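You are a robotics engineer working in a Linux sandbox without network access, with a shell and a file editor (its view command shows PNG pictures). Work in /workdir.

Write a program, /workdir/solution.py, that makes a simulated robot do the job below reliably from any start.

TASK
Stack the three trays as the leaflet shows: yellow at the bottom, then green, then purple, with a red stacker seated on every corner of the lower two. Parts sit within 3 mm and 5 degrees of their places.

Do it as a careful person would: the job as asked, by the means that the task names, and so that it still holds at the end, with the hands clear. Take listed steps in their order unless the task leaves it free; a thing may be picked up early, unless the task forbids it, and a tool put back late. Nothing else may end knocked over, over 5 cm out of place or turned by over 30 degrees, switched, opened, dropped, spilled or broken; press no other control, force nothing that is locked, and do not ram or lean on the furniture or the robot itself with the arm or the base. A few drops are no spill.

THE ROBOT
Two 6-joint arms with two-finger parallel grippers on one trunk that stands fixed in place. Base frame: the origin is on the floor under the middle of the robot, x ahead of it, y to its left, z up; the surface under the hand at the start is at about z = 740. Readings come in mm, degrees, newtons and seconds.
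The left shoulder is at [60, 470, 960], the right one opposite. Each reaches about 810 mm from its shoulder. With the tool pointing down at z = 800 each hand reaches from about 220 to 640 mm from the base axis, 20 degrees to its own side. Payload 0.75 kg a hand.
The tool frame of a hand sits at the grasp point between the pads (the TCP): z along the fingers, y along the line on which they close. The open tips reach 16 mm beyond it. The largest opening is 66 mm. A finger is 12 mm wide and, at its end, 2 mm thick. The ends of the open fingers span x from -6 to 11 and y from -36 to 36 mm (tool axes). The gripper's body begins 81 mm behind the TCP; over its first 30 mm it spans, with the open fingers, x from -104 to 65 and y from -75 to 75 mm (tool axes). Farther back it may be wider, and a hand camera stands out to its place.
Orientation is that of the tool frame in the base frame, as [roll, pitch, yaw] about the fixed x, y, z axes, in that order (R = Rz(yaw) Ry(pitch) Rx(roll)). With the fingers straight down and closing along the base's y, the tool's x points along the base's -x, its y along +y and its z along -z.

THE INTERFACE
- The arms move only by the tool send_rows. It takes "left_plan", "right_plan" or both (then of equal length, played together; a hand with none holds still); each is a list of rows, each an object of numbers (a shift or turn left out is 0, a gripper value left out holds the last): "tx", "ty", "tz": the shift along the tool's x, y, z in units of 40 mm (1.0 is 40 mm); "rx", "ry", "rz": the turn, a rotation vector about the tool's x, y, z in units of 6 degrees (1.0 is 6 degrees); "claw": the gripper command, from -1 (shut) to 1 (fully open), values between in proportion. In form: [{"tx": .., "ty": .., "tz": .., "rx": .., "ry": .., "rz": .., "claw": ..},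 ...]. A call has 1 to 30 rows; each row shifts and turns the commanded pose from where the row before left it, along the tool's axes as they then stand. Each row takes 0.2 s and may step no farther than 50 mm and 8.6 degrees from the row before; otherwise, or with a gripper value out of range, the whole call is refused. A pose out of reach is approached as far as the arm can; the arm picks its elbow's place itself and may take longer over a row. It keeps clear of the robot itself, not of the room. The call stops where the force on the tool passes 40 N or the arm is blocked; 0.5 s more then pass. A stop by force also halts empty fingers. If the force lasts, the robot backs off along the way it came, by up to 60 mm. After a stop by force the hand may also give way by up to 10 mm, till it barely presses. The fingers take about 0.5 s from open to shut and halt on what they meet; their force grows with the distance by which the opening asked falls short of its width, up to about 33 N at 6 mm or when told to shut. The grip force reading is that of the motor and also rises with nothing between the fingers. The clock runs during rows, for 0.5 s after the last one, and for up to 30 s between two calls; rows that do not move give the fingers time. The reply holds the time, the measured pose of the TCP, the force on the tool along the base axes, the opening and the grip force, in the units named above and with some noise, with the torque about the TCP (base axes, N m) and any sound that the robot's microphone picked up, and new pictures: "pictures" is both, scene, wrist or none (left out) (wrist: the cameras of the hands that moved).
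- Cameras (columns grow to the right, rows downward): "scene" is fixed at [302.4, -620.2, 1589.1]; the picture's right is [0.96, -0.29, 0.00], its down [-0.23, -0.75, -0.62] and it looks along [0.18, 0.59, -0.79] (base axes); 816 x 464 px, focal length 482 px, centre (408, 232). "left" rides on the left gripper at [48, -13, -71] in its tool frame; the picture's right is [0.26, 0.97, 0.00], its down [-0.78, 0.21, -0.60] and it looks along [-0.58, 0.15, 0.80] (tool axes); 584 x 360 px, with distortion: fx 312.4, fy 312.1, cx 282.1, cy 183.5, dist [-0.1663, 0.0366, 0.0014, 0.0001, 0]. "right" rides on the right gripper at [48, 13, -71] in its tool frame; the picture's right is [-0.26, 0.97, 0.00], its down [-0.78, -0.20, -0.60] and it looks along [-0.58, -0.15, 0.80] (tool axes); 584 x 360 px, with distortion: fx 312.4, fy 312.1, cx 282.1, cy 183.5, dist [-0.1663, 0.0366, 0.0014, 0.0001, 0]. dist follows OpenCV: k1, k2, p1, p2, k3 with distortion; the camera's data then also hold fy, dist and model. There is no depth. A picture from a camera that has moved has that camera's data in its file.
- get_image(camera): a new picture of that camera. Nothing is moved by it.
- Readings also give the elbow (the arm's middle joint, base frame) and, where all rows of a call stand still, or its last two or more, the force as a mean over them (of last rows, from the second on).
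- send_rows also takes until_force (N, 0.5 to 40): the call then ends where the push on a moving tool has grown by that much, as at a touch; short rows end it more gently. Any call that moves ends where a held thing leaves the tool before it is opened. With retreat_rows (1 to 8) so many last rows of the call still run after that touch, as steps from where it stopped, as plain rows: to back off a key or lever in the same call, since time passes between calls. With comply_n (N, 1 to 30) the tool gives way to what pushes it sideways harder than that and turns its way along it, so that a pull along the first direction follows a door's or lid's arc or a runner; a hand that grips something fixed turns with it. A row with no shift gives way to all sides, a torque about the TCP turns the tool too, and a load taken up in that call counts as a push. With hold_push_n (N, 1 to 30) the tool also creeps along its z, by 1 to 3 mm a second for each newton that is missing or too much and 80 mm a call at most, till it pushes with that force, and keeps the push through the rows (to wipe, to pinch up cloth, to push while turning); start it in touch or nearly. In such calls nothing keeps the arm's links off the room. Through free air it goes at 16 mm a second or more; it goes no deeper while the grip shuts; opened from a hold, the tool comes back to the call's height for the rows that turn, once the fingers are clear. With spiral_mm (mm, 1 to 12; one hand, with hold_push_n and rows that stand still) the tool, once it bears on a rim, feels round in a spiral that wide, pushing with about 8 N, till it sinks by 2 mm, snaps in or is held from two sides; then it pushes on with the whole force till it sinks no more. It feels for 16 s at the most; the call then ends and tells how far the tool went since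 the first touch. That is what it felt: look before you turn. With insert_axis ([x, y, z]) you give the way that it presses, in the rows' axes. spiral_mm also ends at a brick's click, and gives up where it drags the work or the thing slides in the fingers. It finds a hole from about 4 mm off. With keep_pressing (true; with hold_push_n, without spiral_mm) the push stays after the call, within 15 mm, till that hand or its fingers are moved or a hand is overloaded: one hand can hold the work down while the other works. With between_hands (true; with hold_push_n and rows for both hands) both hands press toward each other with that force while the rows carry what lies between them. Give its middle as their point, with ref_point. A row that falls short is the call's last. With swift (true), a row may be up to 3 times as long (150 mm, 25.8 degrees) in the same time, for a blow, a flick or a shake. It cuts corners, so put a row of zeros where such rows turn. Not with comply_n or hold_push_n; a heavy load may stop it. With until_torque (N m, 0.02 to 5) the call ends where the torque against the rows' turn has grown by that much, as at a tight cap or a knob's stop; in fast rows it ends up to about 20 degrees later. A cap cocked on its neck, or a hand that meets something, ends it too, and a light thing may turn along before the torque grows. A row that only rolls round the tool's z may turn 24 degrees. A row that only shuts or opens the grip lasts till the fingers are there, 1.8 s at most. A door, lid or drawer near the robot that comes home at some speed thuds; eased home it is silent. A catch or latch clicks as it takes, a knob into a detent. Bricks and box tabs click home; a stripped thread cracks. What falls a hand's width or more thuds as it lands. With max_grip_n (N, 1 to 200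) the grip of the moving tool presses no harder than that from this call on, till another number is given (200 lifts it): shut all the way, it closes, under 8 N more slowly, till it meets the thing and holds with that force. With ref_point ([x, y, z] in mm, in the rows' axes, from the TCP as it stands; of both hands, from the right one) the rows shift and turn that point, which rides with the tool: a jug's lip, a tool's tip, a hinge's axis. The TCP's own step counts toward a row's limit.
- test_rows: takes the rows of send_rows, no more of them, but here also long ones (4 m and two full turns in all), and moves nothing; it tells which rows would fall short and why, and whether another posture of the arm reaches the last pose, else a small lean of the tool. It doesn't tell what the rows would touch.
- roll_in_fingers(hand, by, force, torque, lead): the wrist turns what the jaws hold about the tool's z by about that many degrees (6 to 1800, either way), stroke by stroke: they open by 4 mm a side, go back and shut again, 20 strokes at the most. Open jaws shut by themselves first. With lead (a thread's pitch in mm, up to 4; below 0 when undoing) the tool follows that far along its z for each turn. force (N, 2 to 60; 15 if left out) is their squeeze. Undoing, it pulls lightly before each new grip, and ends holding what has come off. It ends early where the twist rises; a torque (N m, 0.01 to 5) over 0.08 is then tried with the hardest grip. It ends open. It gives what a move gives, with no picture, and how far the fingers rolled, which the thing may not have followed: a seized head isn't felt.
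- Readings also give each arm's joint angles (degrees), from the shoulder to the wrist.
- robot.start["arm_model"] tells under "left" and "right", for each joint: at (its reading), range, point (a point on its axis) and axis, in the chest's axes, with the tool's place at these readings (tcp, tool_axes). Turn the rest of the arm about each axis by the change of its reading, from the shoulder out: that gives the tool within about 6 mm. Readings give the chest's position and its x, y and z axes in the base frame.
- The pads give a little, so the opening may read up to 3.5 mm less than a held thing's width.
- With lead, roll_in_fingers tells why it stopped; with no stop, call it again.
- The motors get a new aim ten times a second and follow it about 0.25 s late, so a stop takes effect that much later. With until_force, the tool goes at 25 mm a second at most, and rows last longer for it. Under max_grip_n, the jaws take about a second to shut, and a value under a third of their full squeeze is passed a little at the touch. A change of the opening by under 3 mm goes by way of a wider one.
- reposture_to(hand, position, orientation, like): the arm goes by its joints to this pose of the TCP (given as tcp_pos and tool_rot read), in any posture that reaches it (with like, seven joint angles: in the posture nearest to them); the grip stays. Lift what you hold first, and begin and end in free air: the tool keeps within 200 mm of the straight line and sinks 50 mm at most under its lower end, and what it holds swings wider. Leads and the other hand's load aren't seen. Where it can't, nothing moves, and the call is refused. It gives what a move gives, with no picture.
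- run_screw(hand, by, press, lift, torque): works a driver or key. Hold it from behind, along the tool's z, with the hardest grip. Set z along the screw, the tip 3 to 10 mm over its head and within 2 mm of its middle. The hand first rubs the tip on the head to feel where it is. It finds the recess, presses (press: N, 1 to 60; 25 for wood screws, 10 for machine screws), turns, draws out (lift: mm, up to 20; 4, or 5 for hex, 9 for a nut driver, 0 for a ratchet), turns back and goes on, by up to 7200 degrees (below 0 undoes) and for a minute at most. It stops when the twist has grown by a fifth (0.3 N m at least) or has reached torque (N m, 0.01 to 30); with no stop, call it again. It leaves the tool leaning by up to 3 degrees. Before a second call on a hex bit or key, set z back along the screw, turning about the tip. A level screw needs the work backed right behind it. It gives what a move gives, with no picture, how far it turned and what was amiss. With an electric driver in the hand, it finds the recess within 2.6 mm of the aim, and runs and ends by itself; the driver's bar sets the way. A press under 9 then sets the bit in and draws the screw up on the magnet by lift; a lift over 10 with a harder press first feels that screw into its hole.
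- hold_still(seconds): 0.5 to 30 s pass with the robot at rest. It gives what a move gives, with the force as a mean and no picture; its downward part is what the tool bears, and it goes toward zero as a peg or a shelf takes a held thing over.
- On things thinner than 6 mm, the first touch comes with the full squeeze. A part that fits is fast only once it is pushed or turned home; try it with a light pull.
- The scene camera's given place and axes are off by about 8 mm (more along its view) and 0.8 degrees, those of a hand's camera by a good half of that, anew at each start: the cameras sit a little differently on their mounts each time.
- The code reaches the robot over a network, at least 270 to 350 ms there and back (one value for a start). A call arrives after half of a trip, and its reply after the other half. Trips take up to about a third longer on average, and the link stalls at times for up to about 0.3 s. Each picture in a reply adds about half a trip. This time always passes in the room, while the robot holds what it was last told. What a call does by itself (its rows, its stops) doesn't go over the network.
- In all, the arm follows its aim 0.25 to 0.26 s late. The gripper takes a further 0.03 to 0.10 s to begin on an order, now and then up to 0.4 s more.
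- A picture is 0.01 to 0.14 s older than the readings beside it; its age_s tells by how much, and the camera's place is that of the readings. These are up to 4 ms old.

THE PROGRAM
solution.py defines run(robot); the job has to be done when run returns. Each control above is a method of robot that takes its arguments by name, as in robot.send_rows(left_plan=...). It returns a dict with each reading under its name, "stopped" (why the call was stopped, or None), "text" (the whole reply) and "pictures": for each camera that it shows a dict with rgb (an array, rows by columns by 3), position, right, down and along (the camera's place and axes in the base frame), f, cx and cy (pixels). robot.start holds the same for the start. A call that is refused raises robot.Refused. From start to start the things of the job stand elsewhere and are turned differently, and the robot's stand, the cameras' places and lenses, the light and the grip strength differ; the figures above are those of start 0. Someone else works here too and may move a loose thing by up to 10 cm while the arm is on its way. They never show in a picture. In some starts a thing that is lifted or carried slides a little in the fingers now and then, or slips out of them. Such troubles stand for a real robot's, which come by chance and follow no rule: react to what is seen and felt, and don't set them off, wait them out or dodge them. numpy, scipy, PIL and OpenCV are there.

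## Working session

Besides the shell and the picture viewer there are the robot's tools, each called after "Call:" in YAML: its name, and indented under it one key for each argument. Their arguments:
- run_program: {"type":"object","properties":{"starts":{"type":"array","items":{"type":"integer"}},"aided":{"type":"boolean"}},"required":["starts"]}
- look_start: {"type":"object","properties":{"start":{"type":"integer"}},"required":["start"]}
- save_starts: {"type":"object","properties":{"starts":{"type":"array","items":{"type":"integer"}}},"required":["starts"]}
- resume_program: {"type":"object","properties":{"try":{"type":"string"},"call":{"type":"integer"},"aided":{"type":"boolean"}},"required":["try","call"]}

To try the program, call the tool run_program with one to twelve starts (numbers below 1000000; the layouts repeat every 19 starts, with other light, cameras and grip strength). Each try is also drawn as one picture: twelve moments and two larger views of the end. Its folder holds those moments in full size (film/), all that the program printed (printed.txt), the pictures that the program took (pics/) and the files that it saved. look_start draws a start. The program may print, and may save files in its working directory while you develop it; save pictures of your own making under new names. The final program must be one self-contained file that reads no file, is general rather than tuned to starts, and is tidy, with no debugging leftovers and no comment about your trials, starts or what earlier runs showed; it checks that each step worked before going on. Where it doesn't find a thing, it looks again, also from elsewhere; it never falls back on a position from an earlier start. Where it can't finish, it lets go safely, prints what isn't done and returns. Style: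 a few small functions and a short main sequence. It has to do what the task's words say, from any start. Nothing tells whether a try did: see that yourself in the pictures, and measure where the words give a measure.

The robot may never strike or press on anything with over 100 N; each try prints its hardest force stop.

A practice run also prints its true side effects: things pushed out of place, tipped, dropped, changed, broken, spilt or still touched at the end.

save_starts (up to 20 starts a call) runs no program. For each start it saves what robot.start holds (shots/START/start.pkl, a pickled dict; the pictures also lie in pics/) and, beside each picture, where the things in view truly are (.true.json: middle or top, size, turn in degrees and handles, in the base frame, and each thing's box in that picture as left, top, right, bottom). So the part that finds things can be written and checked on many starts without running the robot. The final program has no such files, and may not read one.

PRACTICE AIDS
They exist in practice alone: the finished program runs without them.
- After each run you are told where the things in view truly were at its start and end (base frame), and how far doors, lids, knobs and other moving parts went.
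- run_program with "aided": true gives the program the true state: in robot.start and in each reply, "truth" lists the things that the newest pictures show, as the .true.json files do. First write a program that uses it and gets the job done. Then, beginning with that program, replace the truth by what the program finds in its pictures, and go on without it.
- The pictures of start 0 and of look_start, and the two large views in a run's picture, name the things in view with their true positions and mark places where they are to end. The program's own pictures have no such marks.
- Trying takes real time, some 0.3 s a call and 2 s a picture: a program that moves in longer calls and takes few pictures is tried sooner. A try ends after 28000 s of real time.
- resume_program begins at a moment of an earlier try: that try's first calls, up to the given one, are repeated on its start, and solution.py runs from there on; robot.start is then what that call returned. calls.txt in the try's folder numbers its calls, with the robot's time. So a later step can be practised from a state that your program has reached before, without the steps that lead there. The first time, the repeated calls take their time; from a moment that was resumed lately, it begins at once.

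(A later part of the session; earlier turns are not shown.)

View /workdir/v/a.png

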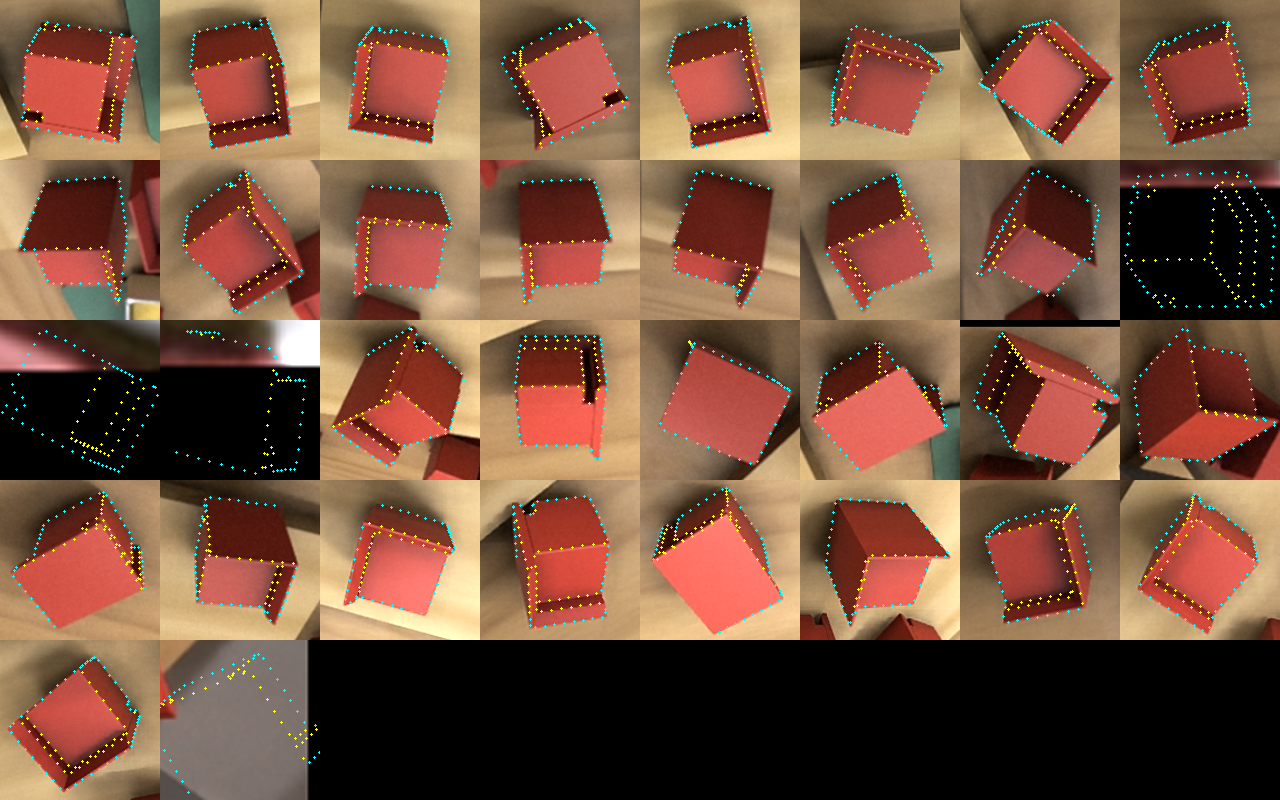

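```bash
cd /workdir && ls && wc -l src/*.py && cat src/a_geometry.py
```

```text
__pycache__
base.py
c1.py
c2.py
c3.py
cal.pkl
kin.py
mg.py
mont.py
pics
plot.py
runs
shots
solution.py
src
start0
t1.py
t2.py
v
vis.py
  141 src/a_geometry.py
  374 src/b_vision.py
  515 total
"""Stack three trays (yellow, green, purple) with a red stacker on each corner of the lower two.

Poses are 4x4 matrices in mm and angles are degrees. A tray's frame lies in the middle of its
rim, x along its length. A stacker's frame lies in its middle, with its fence at -x and -y.
"""
from collections import namedtuple
from itertools import product

import cv2
import numpy as np
from numpy.linalg import inv, norm

TABLE_Z, MAT_Z, BOARD_Z = 740.0, 745.0, 755.0
MAT_SIZE = (270, 190)
TRAY_SIZE = (240, 150, 20)
RIM = (118.7, 73.7)             # half length and width of the rim's centre line
SEAT_INSET = 11.0               # from that line inward to the middle of a seated stacker
SEAT_RISE = 12.5                # from the rim up to the middle of a seated stacker
SLOT_DEPTH = 9.0
FENCE_HEIGHT = 11.0
TRAY_PITCH = 43.0               # from rim to rim in the stack
COLOURS = ("yellow", "green", "purple")


class Setback(Exception):
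    """A step did not go as planned: look again before going on."""


# ---------------------------------------------------------------- geometry

def turn(axis, angle):
    """Rotation about x (0), y (1) or z (2), as a pose; the angle may be an array."""
    a = np.radians(angle)
    i, j = (axis + 1) % 3, (axis + 2) % 3
    M = np.tile(np.eye(4), np.shape(a) + (1, 1))
    M[..., i, i] = M[..., j, j] = np.cos(a)
    M[..., j, i], M[..., i, j] = np.sin(a), -np.sin(a)
    return M


def shift(x=0.0, y=0.0, z=0.0):
    M = np.eye(4)
    M[:3, 3] = x, y, z
    return M


def twist(v):
    """Pose from a shift and a rotation vector."""
    M = shift(*v[:3])
    M[:3, :3] = cv2.Rodrigues(np.radians(np.array(v[3:], float)))[0]
    return M


def untwist(M):
    R = M[:3, :3]
    small = np.array([R[2, 1] - R[1, 2], R[0, 2] - R[2, 0], R[1, 0] - R[0, 1]]) / 2
    vector = small if np.trace(R) > 2.9999 else cv2.Rodrigues(R.copy())[0].ravel()
    return np.r_[M[:3, 3], np.degrees(vector)]


def nudged(M, v):
    """M shifted along the base axes and turned about its own origin."""
    N = twist(v) @ M
    N[:3, 3] = M[:3, 3] + v[:3]
    return N


def gap(A, B):
    """The nudge that takes pose A to pose B."""
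    return np.r_[B[:3, 3] - A[:3, 3], untwist(B @ inv(A))[3:]]


def apart(A, B):
    return norm(A[:3, 3] - B[:3, 3])


def act(M, points):
    return points @ np.swapaxes(M[..., :3, :3], -1, -2) + M[..., None, :3, 3]


def unit(v):
    return v / (norm(v, axis=-1, keepdims=True) + 1e-9)


def yaw_of(M):
    return np.degrees(np.arctan2(M[1, 0], M[0, 0]))


def tilt_of(M):
    return np.degrees(np.arccos(np.clip(M[2, 2], -1, 1)))


def facing(tray, like):
    """A tray is the same after half a turn: the one of its two frames that is nearer to like."""
    return tray if tray[:3, 0] @ like[:3, 0] >= 0 else tray @ turn(2, 180)


def jacobian(f, x, step=1e-2):
    here = f(x)
    return np.array([(f(x + d) - here) / step for d in np.eye(len(x)) * step]).T


# ---------------------------------------------------------------- kinematics

UPPER_ARM, FOREARM, HAND = (59.55, 300.0), 300.0, 199.75
JOINT_LOW = np.array([-100, -60, 26, -168, -98, -168])
JOINT_HIGH = np.array([100, 67, 165, 168, 118, 168])
DOWN = np.diag([-1.0, 1, -1, 1])


def forward(shoulder, q):
    """Tool pose for joint angles (any number of sets)."""
    a, b, c, d, e, f = np.moveaxis(q, -1, 0)
    return (shift(*shoulder) @ turn(2, a) @ turn(1, b) @ shift(UPPER_ARM[0], 0, UPPER_ARM[1])
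            @ turn(1, c - 90) @ shift(FOREARM) @ turn(0, d) @ turn(1, e) @ turn(0, f)
            @ shift(HAND) @ turn(1, 90))


def inverse(shoulder, M):
    """Both wrist postures (first axis) that reach the tool poses M; nan where out of reach."""
    x, y, z = np.moveaxis(M[..., :3, 3] - HAND * M[..., :3, 2] - shoulder, -1, 0)
    upper, d = np.hypot(*UPPER_ARM), np.sqrt(x * x + y * y + z * z)
    d = np.where(d < upper + FOREARM, d, np.nan)
    slope = np.arctan2(np.hypot(x, y), z)
    raised = np.arccos((upper ** 2 + d * d - FOREARM ** 2) / (2 * upper * d))
    dropped = np.arccos((FOREARM ** 2 + d * d - upper ** 2) / (2 * FOREARM * d))
    a = np.degrees(np.arctan2(y, x))
    b = np.degrees(slope - raised - np.arctan2(*UPPER_ARM))
    c = np.degrees(slope + dropped) - b
    W = turn(1, 90 - b - c) @ turn(2, -a) @ M @ turn(1, -90)
    wrists = [np.degrees([np.arctan2(s * W[..., 1, 0], -s * W[..., 2, 0]),
                          s * np.arccos(np.clip(W[..., 0, 0], -1, 1)),
                          np.arctan2(s * W[..., 0, 1], s * W[..., 0, 2])]) for s in (1, -1)]
    return np.array([np.stack([a, b, c, *wrist], -1) for wrist in wrists])


def tool_reading(reply, side):
    roll, pitch, yaw = reply[side + "_tool_rot"]
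    return shift(*reply[side + "_tcp_pos"]) @ turn(2, yaw) @ turn(1, pitch) @ turn(0, roll)
```

```bash
cd /workdir && cat src/b_vision.py
```

```text
# ---------------------------------------------------------------- pictures

def sample(image, pixels, outside=0):
    flat = np.clip(pixels, -99, 9999).astype("f4").reshape(-1, pixels.shape[-2], 2)
    values = cv2.remap(image.astype("f4", copy=False), flat, None, cv2.INTER_LINEAR,
                       borderValue=outside)
    return values.reshape(pixels.shape[:-1] + image.shape[2:])


def grown(mask, by):
    return cv2.dilate(mask.astype("u1"), np.ones((2 * by + 1,) * 2, "u1")) > 0


def colour_masks(rgb):
    smooth = cv2.GaussianBlur(rgb.astype("f4"), (0, 0), 1.0)
    hue, sat, value = cv2.split(cv2.cvtColor(smooth, cv2.COLOR_RGB2HSV))
    hue = (hue + 90) % 360 - 90

    def band(low, high, least_sat, least_value):
        return (hue > low) & (hue < high) & (sat > least_sat) & (value > least_value)

    black = ((value < 65) & (value * sat < 10)) | (value < 24)
    return {"yellow": band(36, 60, 0.38, 70) & (hue + 40 * sat > 59),
            "green": band(60, 98, 0.28, 35), "purple": band(-55, -6, 0.27, 28),
            "red": band(-6, 17, 0.45, 30), "mat": band(105, 175, 0.14, 35),
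            "wood": band(22, 42, 0.25, 40), "finger": grown(~grown(~black, 3), 3)}


class View:
    """A picture from a hand camera, with the arm's readings at that moment."""

    def __init__(self, arm, picture):
        self.arm, self.joints, self.reading = arm, arm.joints, arm.reading
        self.rgb = picture["rgb"]
        self.lens = [picture[k] for k in ("f", "fy", "cx", "cy")] + list(picture["dist"][:4])
        self.mask = colour_masks(self.rgb)
        self.blind = grown(self.mask["finger"], 3)
        self.blind[:3] = self.blind[-3:] = self.blind[:, :3] = self.blind[:, -3:] = True
        self.camera = self.camera_with(arm.errors)

    def camera_with(self, errors):
        """The camera's pose, given the errors of the six joints and of the camera's mount."""
        tool = self.arm.corrected(self.joints, self.reading, errors[:6])
        return tool @ self.arm.mount @ twist(errors[6:])

    def project(self, points):
        fx, fy, cx, cy, k1, k2, p1, p2 = self.lens
        X = (points - self.camera[:3, 3]) @ self.camera[:3, :3]
        x, y = np.moveaxis(X[..., :2] / np.maximum(X[..., 2:], 1), -1, 0)
        r = x * x + y * y
        k = 1 + k1 * r + k2 * r * r
        return np.stack([fx * (x * k + 2 * p1 * x * y + p2 * (r + 2 * x * x)) + cx,
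                         fy * (y * k + 2 * p2 * x * y + p1 * (r + 2 * y * y)) + cy], -1)

    def across(self, points, directions):
        """For points on edges: pixel, direction across the edge as seen, pixel step for 1 mm."""
        normals = unit(np.cross(points - self.camera[:3, 3], directions))
        pixels = self.project(points)
        return pixels, normals, self.project(points + normals) - pixels


def peak_offset(left, middle, right):
    return np.clip(0.5 * (left - right) / np.minimum(left - 2 * middle + right, -1e-6), -1, 1)


# ---------------------------------------------------------------- seeing trays and the mat

CELL = 4
PLAN_GRID = np.moveaxis(np.mgrid[160:880:CELL, -680:680:CELL, 0:1], 0, -1)[:, :, 0].astype("f4")
RIM_CORNERS = np.array([(x * RIM[0], y * RIM[1], -0.4)
                        for x, y in ((1, 1), (-1, 1), (-1, -1), (1, -1))])
TrayFit = namedtuple("TrayFit", "pose information sides support")


def plan_map(view, colour, z, unknown=()):
    """The plane at height z from above: 1 where it shows the colour, -1 where not, 0 if unseen."""
    image = np.where(view.mask[colour], 1, -1) * ~view.blind
    for other in unknown:
        image[grown(view.mask[other], 6) & (image < 0)] = 0
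    return sample(image, view.project(PLAN_GRID + [0, 0, z]))


def best_rectangle(plan, size, z, step=4):
    """Pose of the rectangle that covers most of a plan map, and the share it finds filled."""
    count, labels, stats, _ = cv2.connectedComponentsWithStats((plan > 0.2).astype("u1"))
    if count < 2:
        return None, 0.0
    left, top, width, height, _ = stats[1 + stats[1:, 4].argmax()]
    window = np.s_[max(top - 40, 0):top + height + 40, max(left - 40, 0):left + width + 40]
    x, y = np.mgrid[-42:43, -42:43] * CELL
    found = []
    for yaw in range(0, 180, step):
        c, s = turn(2, yaw)[:2, 0]
        inside = np.minimum(size[0] / 2 - abs(c * x + s * y), size[1] / 2 - abs(c * y - s * x))
        kernel = np.clip(inside / CELL + 0.5, 0, 1).astype("f4")
        filled = cv2.filter2D(plan[window], -1, kernel / kernel.sum(),
                              borderType=cv2.BORDER_CONSTANT)
        place = PLAN_GRID[window].reshape(-1, 3)[filled.argmax()]
        found.append((shift(*place[:2], z) @ turn(2, yaw), filled.max()))
    return max(found, key=lambda item: item[1])


def trace_rim(view, white, hidden, a, b, reach):
    """Find the bright rim within reach (mm) of the line a-b.

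    Gives rows of (point, normal, offset, pixels per mm) and the number of points in view."""
    t = np.linspace(0.03, 0.97, 70)
    points = a + (b - a) * t[:, None]
    pixels, normals, steps = view.across(points, b - a)
    scale = np.clip(norm(steps, axis=1), 0.2, 20)
    offsets = np.linspace(-reach, reach, 49)
    strip = pixels[:, None] + offsets[:, None] * steps[:, None]
    flank = (np.hypot(2.2 / scale, 2.0)[:, None] * steps)[:, None]
    middle, left, right = (sample(white, strip + k * flank) for k in (0, -1, 1))
    shown = sum(sample(hidden, strip + k * flank, 1) for k in (0, -0.6, 0.6)) == 0
    ridge = (middle - (left + right) / 2 - abs(left - right) / 4) * shown
    ends, each = np.arange(4, 45, 2), np.arange(len(t))
    lines = np.rint(ends[:, None, None] * (1 - t) + ends[:, None] * t).astype(int).reshape(-1, len(t))
    line = lines[np.clip(ridge, 0, 0.5)[each, lines].sum(1).argmax()]
    near = line[:, None] + np.arange(-3, 4)
    top = near[each, ridge[each[:, None], near].argmax(1)]
    below, at, above = (ridge[each, top + k] for k in (-1, 0, 1))
    good = (at > 0.07) & (at >= below) & (at >= above) & (below != 0) & (above != 0)
    offset = offsets[top] + peak_offset(below, at, above) * reach / 24
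    in_view = shown[each, line].sum()
    return np.c_[points, normals, offset, scale][good & (good.sum() > 0.4 * in_view)], in_view


def edge_rows(points, normals, centre):
    """How far edge points move along their normals when their body is nudged."""
    return np.concatenate([normals, np.radians(np.cross(points - centre, normals))], -1)


def fit_tray(view, guess, reaches=(14, 6, 4), doubt=(10, 10, 10, 4, 4, 4)):
    """Refine a tray's pose on its rim; doubt says how far the guess may be off."""
    white = np.log(cv2.GaussianBlur(view.rgb.astype("f4"), (0, 0), 0.8).min(2) + 15)
    hidden = (view.blind | grown(~grown(~view.mask["red"], 3), 5)).astype("f4")
    pose, prior = guess, np.diag(1 / np.square(doubt, dtype=float))
    for reach in reaches:
        corners = act(pose, RIM_CORNERS)
        traces = [trace_rim(view, white, hidden, corners[i - 1], corners[i], reach) for i in range(4)]
        marks = np.vstack([found for found, _ in traces])
        rows, offsets = edge_rows(marks[:, :3], marks[:, 3:6], pose[:3, 3]), marks[:, 6]
        step = np.zeros(6)
        for width in (reach, reach / 2, reach / 4, reach / 8):
            weights = 1 / (1 + 1 / marks[:, 7] ** 2) / (1 + ((offsets - rows @ step) / width) ** 2)
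            information = rows.T * weights @ rows
            step = np.linalg.solve(information + prior,
                                   rows.T * weights @ offsets + prior @ gap(pose, guess))
        pose = nudged(pose, step)
    agreeing = (abs(offsets - rows @ step) < 0.9).sum()
    return TrayFit(pose, information, sum(len(found) > 7 for found, _ in traces),
                   agreeing / max(sum(count for _, count in traces), 30))


def find_tray(view, colour, heights):
    """Search one view for a tray whose rim is near one of the heights."""
    fits = []
    for z in heights if view.mask[colour].sum() > 3000 else ():
        pose, filled = best_rectangle(plan_map(view, colour, z - 6), (232, 142), z)
        if filled > 0.45:
            fits.append(fit_tray(view, pose, (18, 10, 5, 4)))
    fits = [fit for fit in fits if fit.sides >= 3 and fit.support > 0.7]
    return max(fits, key=lambda fit: fit.sides + fit.support, default=None)


def find_mat(views):
    plan = sum(plan_map(view, "mat", MAT_Z, ("yellow", "red")) for view in views)
    pose, filled = best_rectangle(np.clip(plan, -0.5, 1), MAT_SIZE, MAT_Z, step=2)
    return pose if filled > 0.05 else None


def calibrate(arms, sightings):
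    """Find the joint and camera errors with which all sightings of each tray agree.

    A sighting is (view, colour, fit). Gives the misfit of each, in standard deviations."""
    first = {}
    for _, colour, fit in sightings:
        first.setdefault(colour, shift(*fit.pose[:2, 3], MAT_Z + TRAY_SIZE[2]) @ turn(2, yaw_of(fit.pose)))
    doubt = np.array(([1.5] * 3 + [2.5] * 3 + [4] * 3 + [0.25] * 3) * 2
                     + [99, 99, 1, 0.5, 0.5, 99] + [99, 99, 30, 9, 9, 99] * 2)
    terms = []
    for view, colour, fit in sightings:
        spread = inv(fit.information + 1e-4 * np.eye(6)) + np.diag([0.4] * 3 + [0.15] * 3) ** 2
        terms.append((view, colour, inv(view.camera) @ facing(fit.pose, first[colour]),
                      inv(np.linalg.cholesky(spread))))

    def misfits(x):
        errors, moves = dict(zip(arms, x[:24].reshape(2, 12))), dict(zip(COLOURS, x[24:].reshape(3, 6)))
        return np.concatenate([scale @ gap(view.camera_with(errors[view.arm]) @ seen,
                                           nudged(first[colour], moves[colour]))
                               for view, colour, seen, scale in terms])

    x = np.zeros(len(doubt))
    for width in (999, 30, 8, 4, 3):
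        rows, off = jacobian(misfits, x), misfits(x)
        weights = np.repeat(1 / (1 + (norm(off.reshape(-1, 6), axis=1) / width) ** 2), 6)
        x -= np.linalg.solve(rows.T * weights @ rows + np.diag(doubt ** -2.0),
                             rows.T * weights @ off + x / doubt ** 2)
    for arm, errors in zip(arms, x[:24].reshape(2, 12)):
        arm.errors = errors
    return norm(misfits(x).reshape(-1, 6), axis=1)


# ---------------------------------------------------------------- seeing stackers

# Section through a stacker: fence, deck, inner block, slot and outer wall.
SECTION = [(-17, -21.5), (-17, 21.2), (-13.3, 16), (-13.3, 10.5), (17, 10.5), (17, -20.8),
           (-8.4, -20.8), (-8.4, -12.5), (-13.3, -12.5), (-14.2, -21.5)]
STACKER_BLOCKS = np.array([[(-17, -17, -12.5), (17, 17, 10.5)], [(-8.4, -8.4, -20.8), (17, 17, 0)],
                           [(-17, -17, -21.5), (-13.6, 17, 16)], [(-17, -17, -21.5), (17, -13.6, 16)],
                           [(-17, -17, 0), (-16.3, 17, 21.2)], [(-17, -17, 0), (17, -16.3, 21.2)],
                           [(-17, -17, 0), (-15.1, 17, 18.6)], [(-17, -17, 0), (17, -15.1, 18.6)]], "f4")
RESTING_FACES = np.array([np.eye(4), turn(0, 90), turn(0, -90), turn(1, 90), turn(1, -90), turn(0, 180)])
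CUBE_TURNS = np.array([shift(z=-5) @ face @ turn(2, yaw) @ shift(z=5)
                       for face in RESTING_FACES for yaw in (0, 90, 180, 270)])
StackerFit = namedtuple("StackerFit", "pose score support lead")


def stacker_edges(spacing=4.5):
    """Points along all edges of a stacker, and the edges' directions."""
    lines = set()
    for (u, z), (v, w) in zip(SECTION, SECTION[1:]):
        lines |= {((u, 17, z), (v, 17, w)), ((17, u, z), (17, v, w))}
    for u, z in SECTION:
        if u < 17 and z != -12.5:
            lines |= {((u, u, z), (u, 17, z)), ((u, u, z), (17, u, z))}
    points, directions = [], []
    for a, b in np.array(sorted(lines)):
        count = max(1, round(norm(b - a) / spacing))
        points += [a + (b - a) * (i + 0.5) / count for i in range(count)]
        directions += [unit(b - a)] * count
    return np.array(points), np.array(directions)


EDGE_POINTS, EDGE_DIRECTIONS = stacker_edges()


def first_hit(eyes, points):
    """How far (mm) before the points the lines of sight enter a stacker; -inf for a miss."""
    rays = unit(points - eyes).astype("f4") + 1e-7
    a, b = ((STACKER_BLOCKS[:, k].T[..., None, None] - np.moveaxis(points, -1, 0)[:, None].astype("f4"))
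            / np.moveaxis(rays, -1, 0)[:, None] for k in (0, 1))
    enter, leave = np.minimum(a, b).max(0), np.maximum(a, b).min(0)
    return np.where(enter < leave, -enter, -np.inf).max(0)


def edge_kinds(view, poses):
    """Which edge points show in the view, and on which side (if any) the outline has its red."""
    eyes = act(inv(poses), view.camera[None, :3, 3])
    normals = unit(np.cross(EDGE_POINTS - eyes, EDGE_DIRECTIONS))
    one, other = (first_hit(eyes, EDGE_POINTS + k * normals) for k in (0.9, -0.9))
    side = np.isfinite(one).astype(int) - np.isfinite(other)
    return first_hit(eyes, EDGE_POINTS + 0 * normals) < 1.5, side


def red_edges(view):
    """Image of the gradients of redness (outlines), of shade within red (creases), and of sight."""
    r, g, _ = cv2.split(cv2.GaussianBlur(view.rgb.astype("f4"), (0, 0), 0.8))
    red, redness = view.mask["red"], r - 1.4 * g
    near = np.ones((7, 7), "u1")
    contrast = cv2.dilate(redness, near) - cv2.erode(redness, near) + 8
    layers = []
    for image, gain in ((redness, 4 * (grown(red, 3) & grown(~red, 3)) / contrast),
                        (np.log(r + g + 20), 14 * ~grown(~red, 2))):
        layers += [cv2.Sobel(image, -1, i, 1 - i) / 8 * gain * ~view.blind for i in (1, 0)]
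    return np.dstack(layers).astype("f4")


def match_edges(view, edges, poses, kinds, reach):
    """Match each pose's edge points within reach (mm): rows, offsets, strengths, scales, sight."""
    shown, side = kinds
    points = act(poses, EDGE_POINTS)
    pixels, normals, steps = view.across(points, EDGE_DIRECTIONS @ poses[:, :3, :3].swapaxes(1, 2))
    offsets = np.linspace(-reach, reach, 13)
    strip = sample(edges, pixels[..., None, :] + offsets[:, None] * steps[..., None, :])
    x, y = np.moveaxis(unit(steps)[..., None, :].astype("f4"), -1, 0)
    crease = abs(strip[..., 2] * x + strip[..., 3] * y) - abs(strip[..., 2] * y - strip[..., 3] * x)
    outline = (side[..., None] * (strip[..., 0] * x + strip[..., 1] * y)
               - abs(strip[..., 0] * y - strip[..., 1] * x))
    answer = np.maximum(outline, 0) + np.tanh(np.maximum(crease, 0)) * np.where(side, 0.4, 1)[..., None]
    top = 1 + (answer * (1 - 0.6 * (offsets / reach) ** 2))[..., 1:-1].argmax(-1)[..., None]
    below, at, above = (np.take_along_axis(answer, top + k, -1)[..., 0] for k in (-1, 0, 1))
    offset = offsets[top[..., 0]] + peak_offset(below, at, above) * reach / 6
    shown = shown & (sample(view.blind, pixels, 1) == 0)
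    return (edge_rows(points, normals, poses[:, None, :3, 3]), offset,
            np.clip(at * 2.2 - 0.2, 0, 1) * shown, np.clip(norm(steps, axis=-1), 0.3, 3), shown)


def fit_stackers(views, guesses, reaches, doubt=(8, 8, 8, 15, 15, 15)):
    """Refine many guesses of one stacker's pose on the edges in the views; best fit first."""
    edges, poses = [red_edges(view) for view in views], np.array(guesses)
    prior, moved = np.diag(1 / np.square(doubt, dtype=float)), np.zeros((len(poses), 6))
    for turn_number, reach in enumerate(reaches):
        if turn_number % 2 == 0:
            kinds = [edge_kinds(view, poses) for view in views]
        matches = [match_edges(*each, poses, kind, reach) for *each, kind in zip(views, edges, kinds)]
        rows, offsets, strength, scale, shown = (np.concatenate(part, 1) for part in zip(*matches))
        left = offsets
        for width in (reach / 2, reach / 4):
            weighted = rows.swapaxes(1, 2) * (strength * scale ** 2 / (1 + (left / width) ** 2))[:, None]
            steps = np.linalg.solve(weighted @ rows + prior,
                                    weighted @ offsets[..., None] - prior @ moved[..., None])
            left = offsets - (rows @ steps)[..., 0]
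        moved += steps[..., 0]
        poses = np.array([nudged(pose, step) for pose, step in zip(poses, steps[..., 0])])
    outline = np.concatenate([side != 0 for _, side in kinds], 1) & shown
    agreeing = strength * np.exp(-0.5 * left ** 2 / (0.12 + 0.3 / scale ** 2))
    scores = ((agreeing - 0.25 * shown - 0.45 * outline) * scale).sum(1)
    supports = (agreeing * outline).sum(1) / np.maximum(outline.sum(1), 12)
    return [StackerFit(poses[i], scores[i], supports[i], 0.0) for i in np.argsort(-scores)]


def identify_stacker(views, pose):
    """Tell which way round a roughly known block lies; lead is the margin to the next best way."""
    best, *others = fit_stackers(views, pose @ CUBE_TURNS, (6, 4, 3, 2))
    rivals = [fit.score for fit in others if norm(gap(fit.pose, best.pose)[3:]) > 40]
    return best._replace(lead=best.score - max(rivals))


def locate_stacker(views, point):
    """The full pose of the stacker whose block lies near the point."""
    leans = [np.eye(4)] + [turn(2, a) @ turn(0, 26) @ turn(2, -a) for a in range(0, 360, 60)]
    guesses = [shift(*point) @ lean @ turn(2, yaw + 90 * i) @ shift(z=5)
               for lean in leans for i, yaw in enumerate(range(0, 90, 18))]
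    rough = fit_stackers(views, guesses, (10, 7, 5, 3))[0]
    return identify_stacker(views, identify_stacker(views, rough.pose).pose)


def stacker_outline(view, pose):
    mask = np.zeros(view.blind.shape, "u1")
    pixels = np.clip(view.project(act(pose, EDGE_POINTS * 1.1)), -2000, 2000)
    return cv2.fillConvexPoly(mask, cv2.convexHull(pixels.astype("i4")), 1) > 0


def best_views(views, point, count=4):
    """The views that show most of a stacker at the point."""
    ball = point + 15 * np.array(list(product((-1, 0, 1), repeat=3)))
    worth = [sample(view.mask["red"], view.project(ball)).mean() ** 2
             / norm(point - view.camera[:3, 3]) for view in views]
    return [views[i] for i in np.argsort(worth)[::-1][:count] if worth[i] > 0.3 * max(worth)]


def red_votes(view, points):
    """For each point: up to 1 if a red block could be centred there, -1 if not, 0 if unseen."""
    depth = cv2.distanceTransform((view.mask["red"] | view.blind).astype("u1"), cv2.DIST_L2, 3)
    pixels = view.project(points)
    radius = sample(depth, pixels, 999) * norm(points - view.camera[:3, 3], axis=-1) / view.lens[0]
    vote = np.clip(radius / 9 - 1, -1, 1)
    return np.minimum(vote, sample(view.mask["red"], pixels))


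def find_stackers(views):
    """All stackers that the views agree on."""
    views = [view for view in views if view.mask["red"].sum() > 200]
    places = [np.zeros((0, 3))]
    for z in np.arange(TABLE_Z + 17, TABLE_Z + 110, 7.5):
        plane = PLAN_GRID + [0, 0, z]
        places.append(plane[sum((red_votes(view, plane) for view in views), 0 * plane[..., 0]) > 0.8])
    places, found = np.vstack(places)[:30000], []
    votes = np.array([red_votes(view, places) for view in views] if len(places) else [[0]])
    for _ in range(14):
        if votes.sum(0).max() <= 0.8:
            break
        point = places[votes.sum(0).argmax()]
        fit = locate_stacker(best_views(views, point), point)
        votes[:, norm(places - point, axis=1) < 26] = 0
        if fit.support > 0.45 and all(apart(fit.pose, other.pose) > 28 for other in found):
            found.append(fit)
            for view, vote in zip(views, votes):
                vote[sample(stacker_outline(view, fit.pose), view.project(places)) > 0] = 0
    return found
```

```bash
cd /workdir && cat t2.py && cat solution.py && cat mg.py && ls runs && cat shots/0/pics/*scene*.true.json | head -60
```

```text
import pickle,time,sys
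exec(open('src/a_geometry.py').read()+open('src/b_vision.py').read())
np.set_printoptions(precision=2,suppress=True,linewidth=200)
class Arm:
    def __init__(s,side,r):
        s.side=side;s.shoulder=np.array([60,470 if side=='left' else -470,960.]);s.errors=np.zeros(12);s.note(r);p=r['pictures'][side]
        C=shift(*p['position']);C[:3,:3]=np.c_[p['right'],p['down'],p['along']];s.mount=twist(untwist(inv(s.reading)@C))
    def note(s,r):
        s.joints=np.delete(r[s.side+'_joint angles'],2)*([-1,1,1,-1,1,-1] if s.side=='left' else 1);s.reading=tool_reading(r,s.side)
    def corrected(s,q,M,o): return forward(s.shoulder,q+o)@inv(forward(s.shoulder,q))@M
def drawst(v,P,sz=160):
    c=v.project(P[:3,3]);k=sz/(70*312/norm(P[:3,3]-v.camera[:3,3]))
    im=cv2.warpAffine(v.rgb,np.array([[k,0,sz/2-k*c[0]],[0,k,sz/2-k*c[1]]]),(sz,sz),flags=2);im=np.clip(im*1.4,0,255).astype('u1')
    sh,sd=edge_kinds(v,P[None])
    for u,a,b in zip(v.project(act(P,EDGE_POINTS)),sh[0],sd[0]):
        if a: cv2.circle(im,tuple(np.rint((u-c)*k+sz/2).astype(int)),1,(0,255,255) if b else (255,255,0),-1)
    return im
from vis import montage
ims=[]
for s in (4,9,15,6):
    L=[r for r in pickle.load(open(f'runs/006_start{s}/log.pkl','rb')) if r.get('pictures')]
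    arms={k:Arm(k,L[0]) for k in('left','right')};V=[]
    for r in L[2:]: a=arms[r['side']];a.note(r);V.append(View(a,r['pictures'][a.side]))
    t=time.time();S=[(v,c,f) for v in V[:6]+V[12:13]+V[20:26] for c in COLOURS for f in [find_tray(v,c,[770])] if f]
    t1=time.time();m=calibrate(list(arms.values()),S);print(s,len(S),m.round(1),round(t1-t,1),round(time.time()-t1,1));print('  ',arms['left'].errors,'\n  ',arms['right'].errors)
    for v in V: v.camera=v.camera_with(v.arm.errors)
    M=find_mat(V[:6]+V[20:26]);print('  mat',M[:3,3],yaw_of(M),[(t['centre'],t['yaw']) for t in L[1]['truth'] if 'mat' in t['name']])
    t=time.time();W=V[20:26]+V[36:40];F=find_stackers(W);print('  t',time.time()-t)
    for f in F:
        tr=min((t for t in L[1]['truth'] if 'corner' in t['name']),key=lambda t:norm(t['centre']-f.pose[:3,3]))
        bv=best_views(V,f.pose[:3,3]);g=identify_stacker(bv,f.pose)
        print('  ',f.pose[:3,3]-tr['centre'],f'tilt {tilt_of(f.pose):.0f}/{tr["tilt"]} yaw {yaw_of(f.pose):.0f}/{tr["yaw"]} sc {f.score:.0f} sup {f.support:.2f} lead {f.lead:.0f} | {norm(gap(f.pose,g.pose)[3:]):.0f} {g.support:.2f} {g.lead:.0f}')
        ims.append(drawst(bv[0],g.pose))
montage(ims,8,'v/a.png')
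import sys; sys.path.insert(0,'/workdir')
from kin import *
def run(robot):
  try:
    s=int(os.getcwd().split('start')[1])
    A=Arm(robot,'right');L=Arm(robot,'left');rng=np.random.default_rng(0)
    jgo(L,tool([300,400,1000]))
    M=tool([590,-110,860],0,30);jgo(A,M);q0=ik('right',M)
    def do(ds): A.play([fk('right',q0+d) for d in ds])
    if s==0: print(robot.test_rows(right_plan=[{'tz':.5},{'tz':5}]))
    amp=np.array([.4,1,.6,.7,.7,.7])
    if s==0:
      for i in range(12):
        d=rng.uniform(-.4,.4,6);do([d+amp*(-1)**(k//2)*(1-k/24) for k in range(25)]+[d])
    if s==1:
      for z in list(np.arange(0,20,.5))+[20]*10+list(np.arange(20,50,2)): A.play([T(p=[0,0,-z])@M])
    if s==2:
      for z in list(np.arange(0,8,.3))+list(np.arange(8,-3,-.3)): A.play([T(p=[z*.7,z*.7,0])@M])
    if s==3:
      for z in list(np.arange(0,8,.3))+list(np.arange(8,-3,-.3)): A.play([T(p=[-z*.7,z*.7,0])@M])
  finally:
    pickle.dump(LOG,open('log.pkl','wb'))
import sys
from PIL import Image
# usage: mg.py out cols scale files...  (file[:l,t,r,b])
out,cols,sc=sys.argv[1],int(sys.argv[2]),float(sys.argv[3])
ims=[]
for f in sys.argv[4:]:
    b=None
    if ':' in f: f,b=f.split(':');b=tuple(map(int,b.split(',')))
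    im=Image.open(f).convert('RGB')
    if b: im=im.crop(b)
    ims.append(im.resize((int(im.width*sc),int(im.height*sc)),Image.BICUBIC))
w=max(i.width for i in ims);h=max(i.height for i in ims)
M=Image.new('RGB',(w*cols,h*((len(ims)+cols-1)//cols)))
for k,i in enumerate(ims): M.paste(i,(k%cols*w,k//cols*h))
M.save(out)
002_start1
003_start0
004_start0
005_start0
006_start15
006_start4
006_start6
006_start9
007_start4
008_start5
009_start5
010_start0
010_start1
010_start2
010_start3
{"time_s": 0.0, "things": [{"name": "egg tray", "centre": [539.0, -68.0, 755.0], "size": [240.0, 150.0, 20.0], "yaw": -166.0, "tilt": 0, "foot_top_z": [745.0, 765.0], "box": [397, 211, 503, 312]}, {"name": "pea soup tray", "centre": [614.0, 280.0, 765.0], "size": [240.0, 150.0, 20.0], "yaw": -99.0, "tilt": 0, "foot_top_z": [755.0, 775.0], "box": [387, 109, 459, 181]}, {"name": "berry puree tray", "centre": [440.0, 308.0, 765.0], "size": [240.0, 150.0, 20.0], "yaw": -99.0, "tilt": 0, "foot_top_z": [755.0, 775.0], "box": [322, 115, 387, 188]}, {"name": "corner stacker", "centre": [356.0, -290.0, 761.0], "size": [34.0, 34.0, 43.0], "yaw": -38.0, "tilt": 0, "foot_top_z": [740.0, 783.0], "box": [367, 361, 393, 394]}, {"name": "corner stacker", "centre": [518.0, -349.0, 776.0], "size": [34.0, 34.0, 43.0], "yaw": 131.0, "tilt": 0, "foot_top_z": [755.0, 798.0], "box": [465, 363, 493, 398]}, {"name": "corner stacker", "centre": [460.0, -403.0, 776.0], "size": [34.0, 34.0, 43.0], "yaw": 78.0, "tilt": 0, "foot_top_z": [755.0, 798.0], "box": [446, 405, 472, 436]}, {"name": "corner stacker", "centre": [538.0, -280.0, 776.0], "size": [34.0, 34.0, 43.0], "yaw": -163.0, "tilt": 0, "foot_top_z": [755.0, 798.0], "box": [461, 325, 490, 359]}, {"name": "corner stacker", "centre": [581.0, -418.0, 776.0], "size":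 [34.0, 34.0, 43.0], "yaw": 107.0, "tilt": 0, "foot_top_z": [755.0, 798.0], "box": [513, 390, 547, 426]}, {"name": "corner stacker", "centre": [607.0, -259.0, 776.0], "size": [34.0, 34.0, 43.0], "yaw": -73.0, "tilt": 0, "foot_top_z": [755.0, 798.0], "box": [490, 306, 518, 339]}, {"name": "corner stacker", "centre": [648.0, -307.0, 776.0], "size": [34.0, 34.0, 43.0], "yaw": -49.0, "tilt": 0, "foot_top_z": [755.0, 798.0], "box": [521, 322, 549, 356]}, {"name": "corner stacker", "centre": [668.0, -386.0, 776.0], "size": [34.0, 34.0, 43.0], "yaw": -119.0, "tilt": 0, "foot_top_z": [755.0, 798.0], "box": [553, 360, 580, 391]}, {"name": "stacker board", "centre": [560.0, -349.0, 747.0], "size": [230.0, 230.0, 15.0], "yaw": -73.0, "tilt": 0, "foot_top_z": [740.0, 755.0], "box": [410, 302, 591, 464]}, {"name": "green mat", "centre": [568.0, -23.0, 742.0], "size": [270.0, 190.0, 5.0], "yaw": -92.0, "tilt": 0, "foot_top_z": [740.0, 745.0], "box": [388, 192, 504, 302]}, {"name": "tray board", "centre": [527.0, 294.0, 747.0], "size": [260.0, 330.0, 15.0], "yaw": -99.0, "tilt": 0, "foot_top_z": [740.0, 755.0], "box": [324, 117, 460, 196]}]}
```

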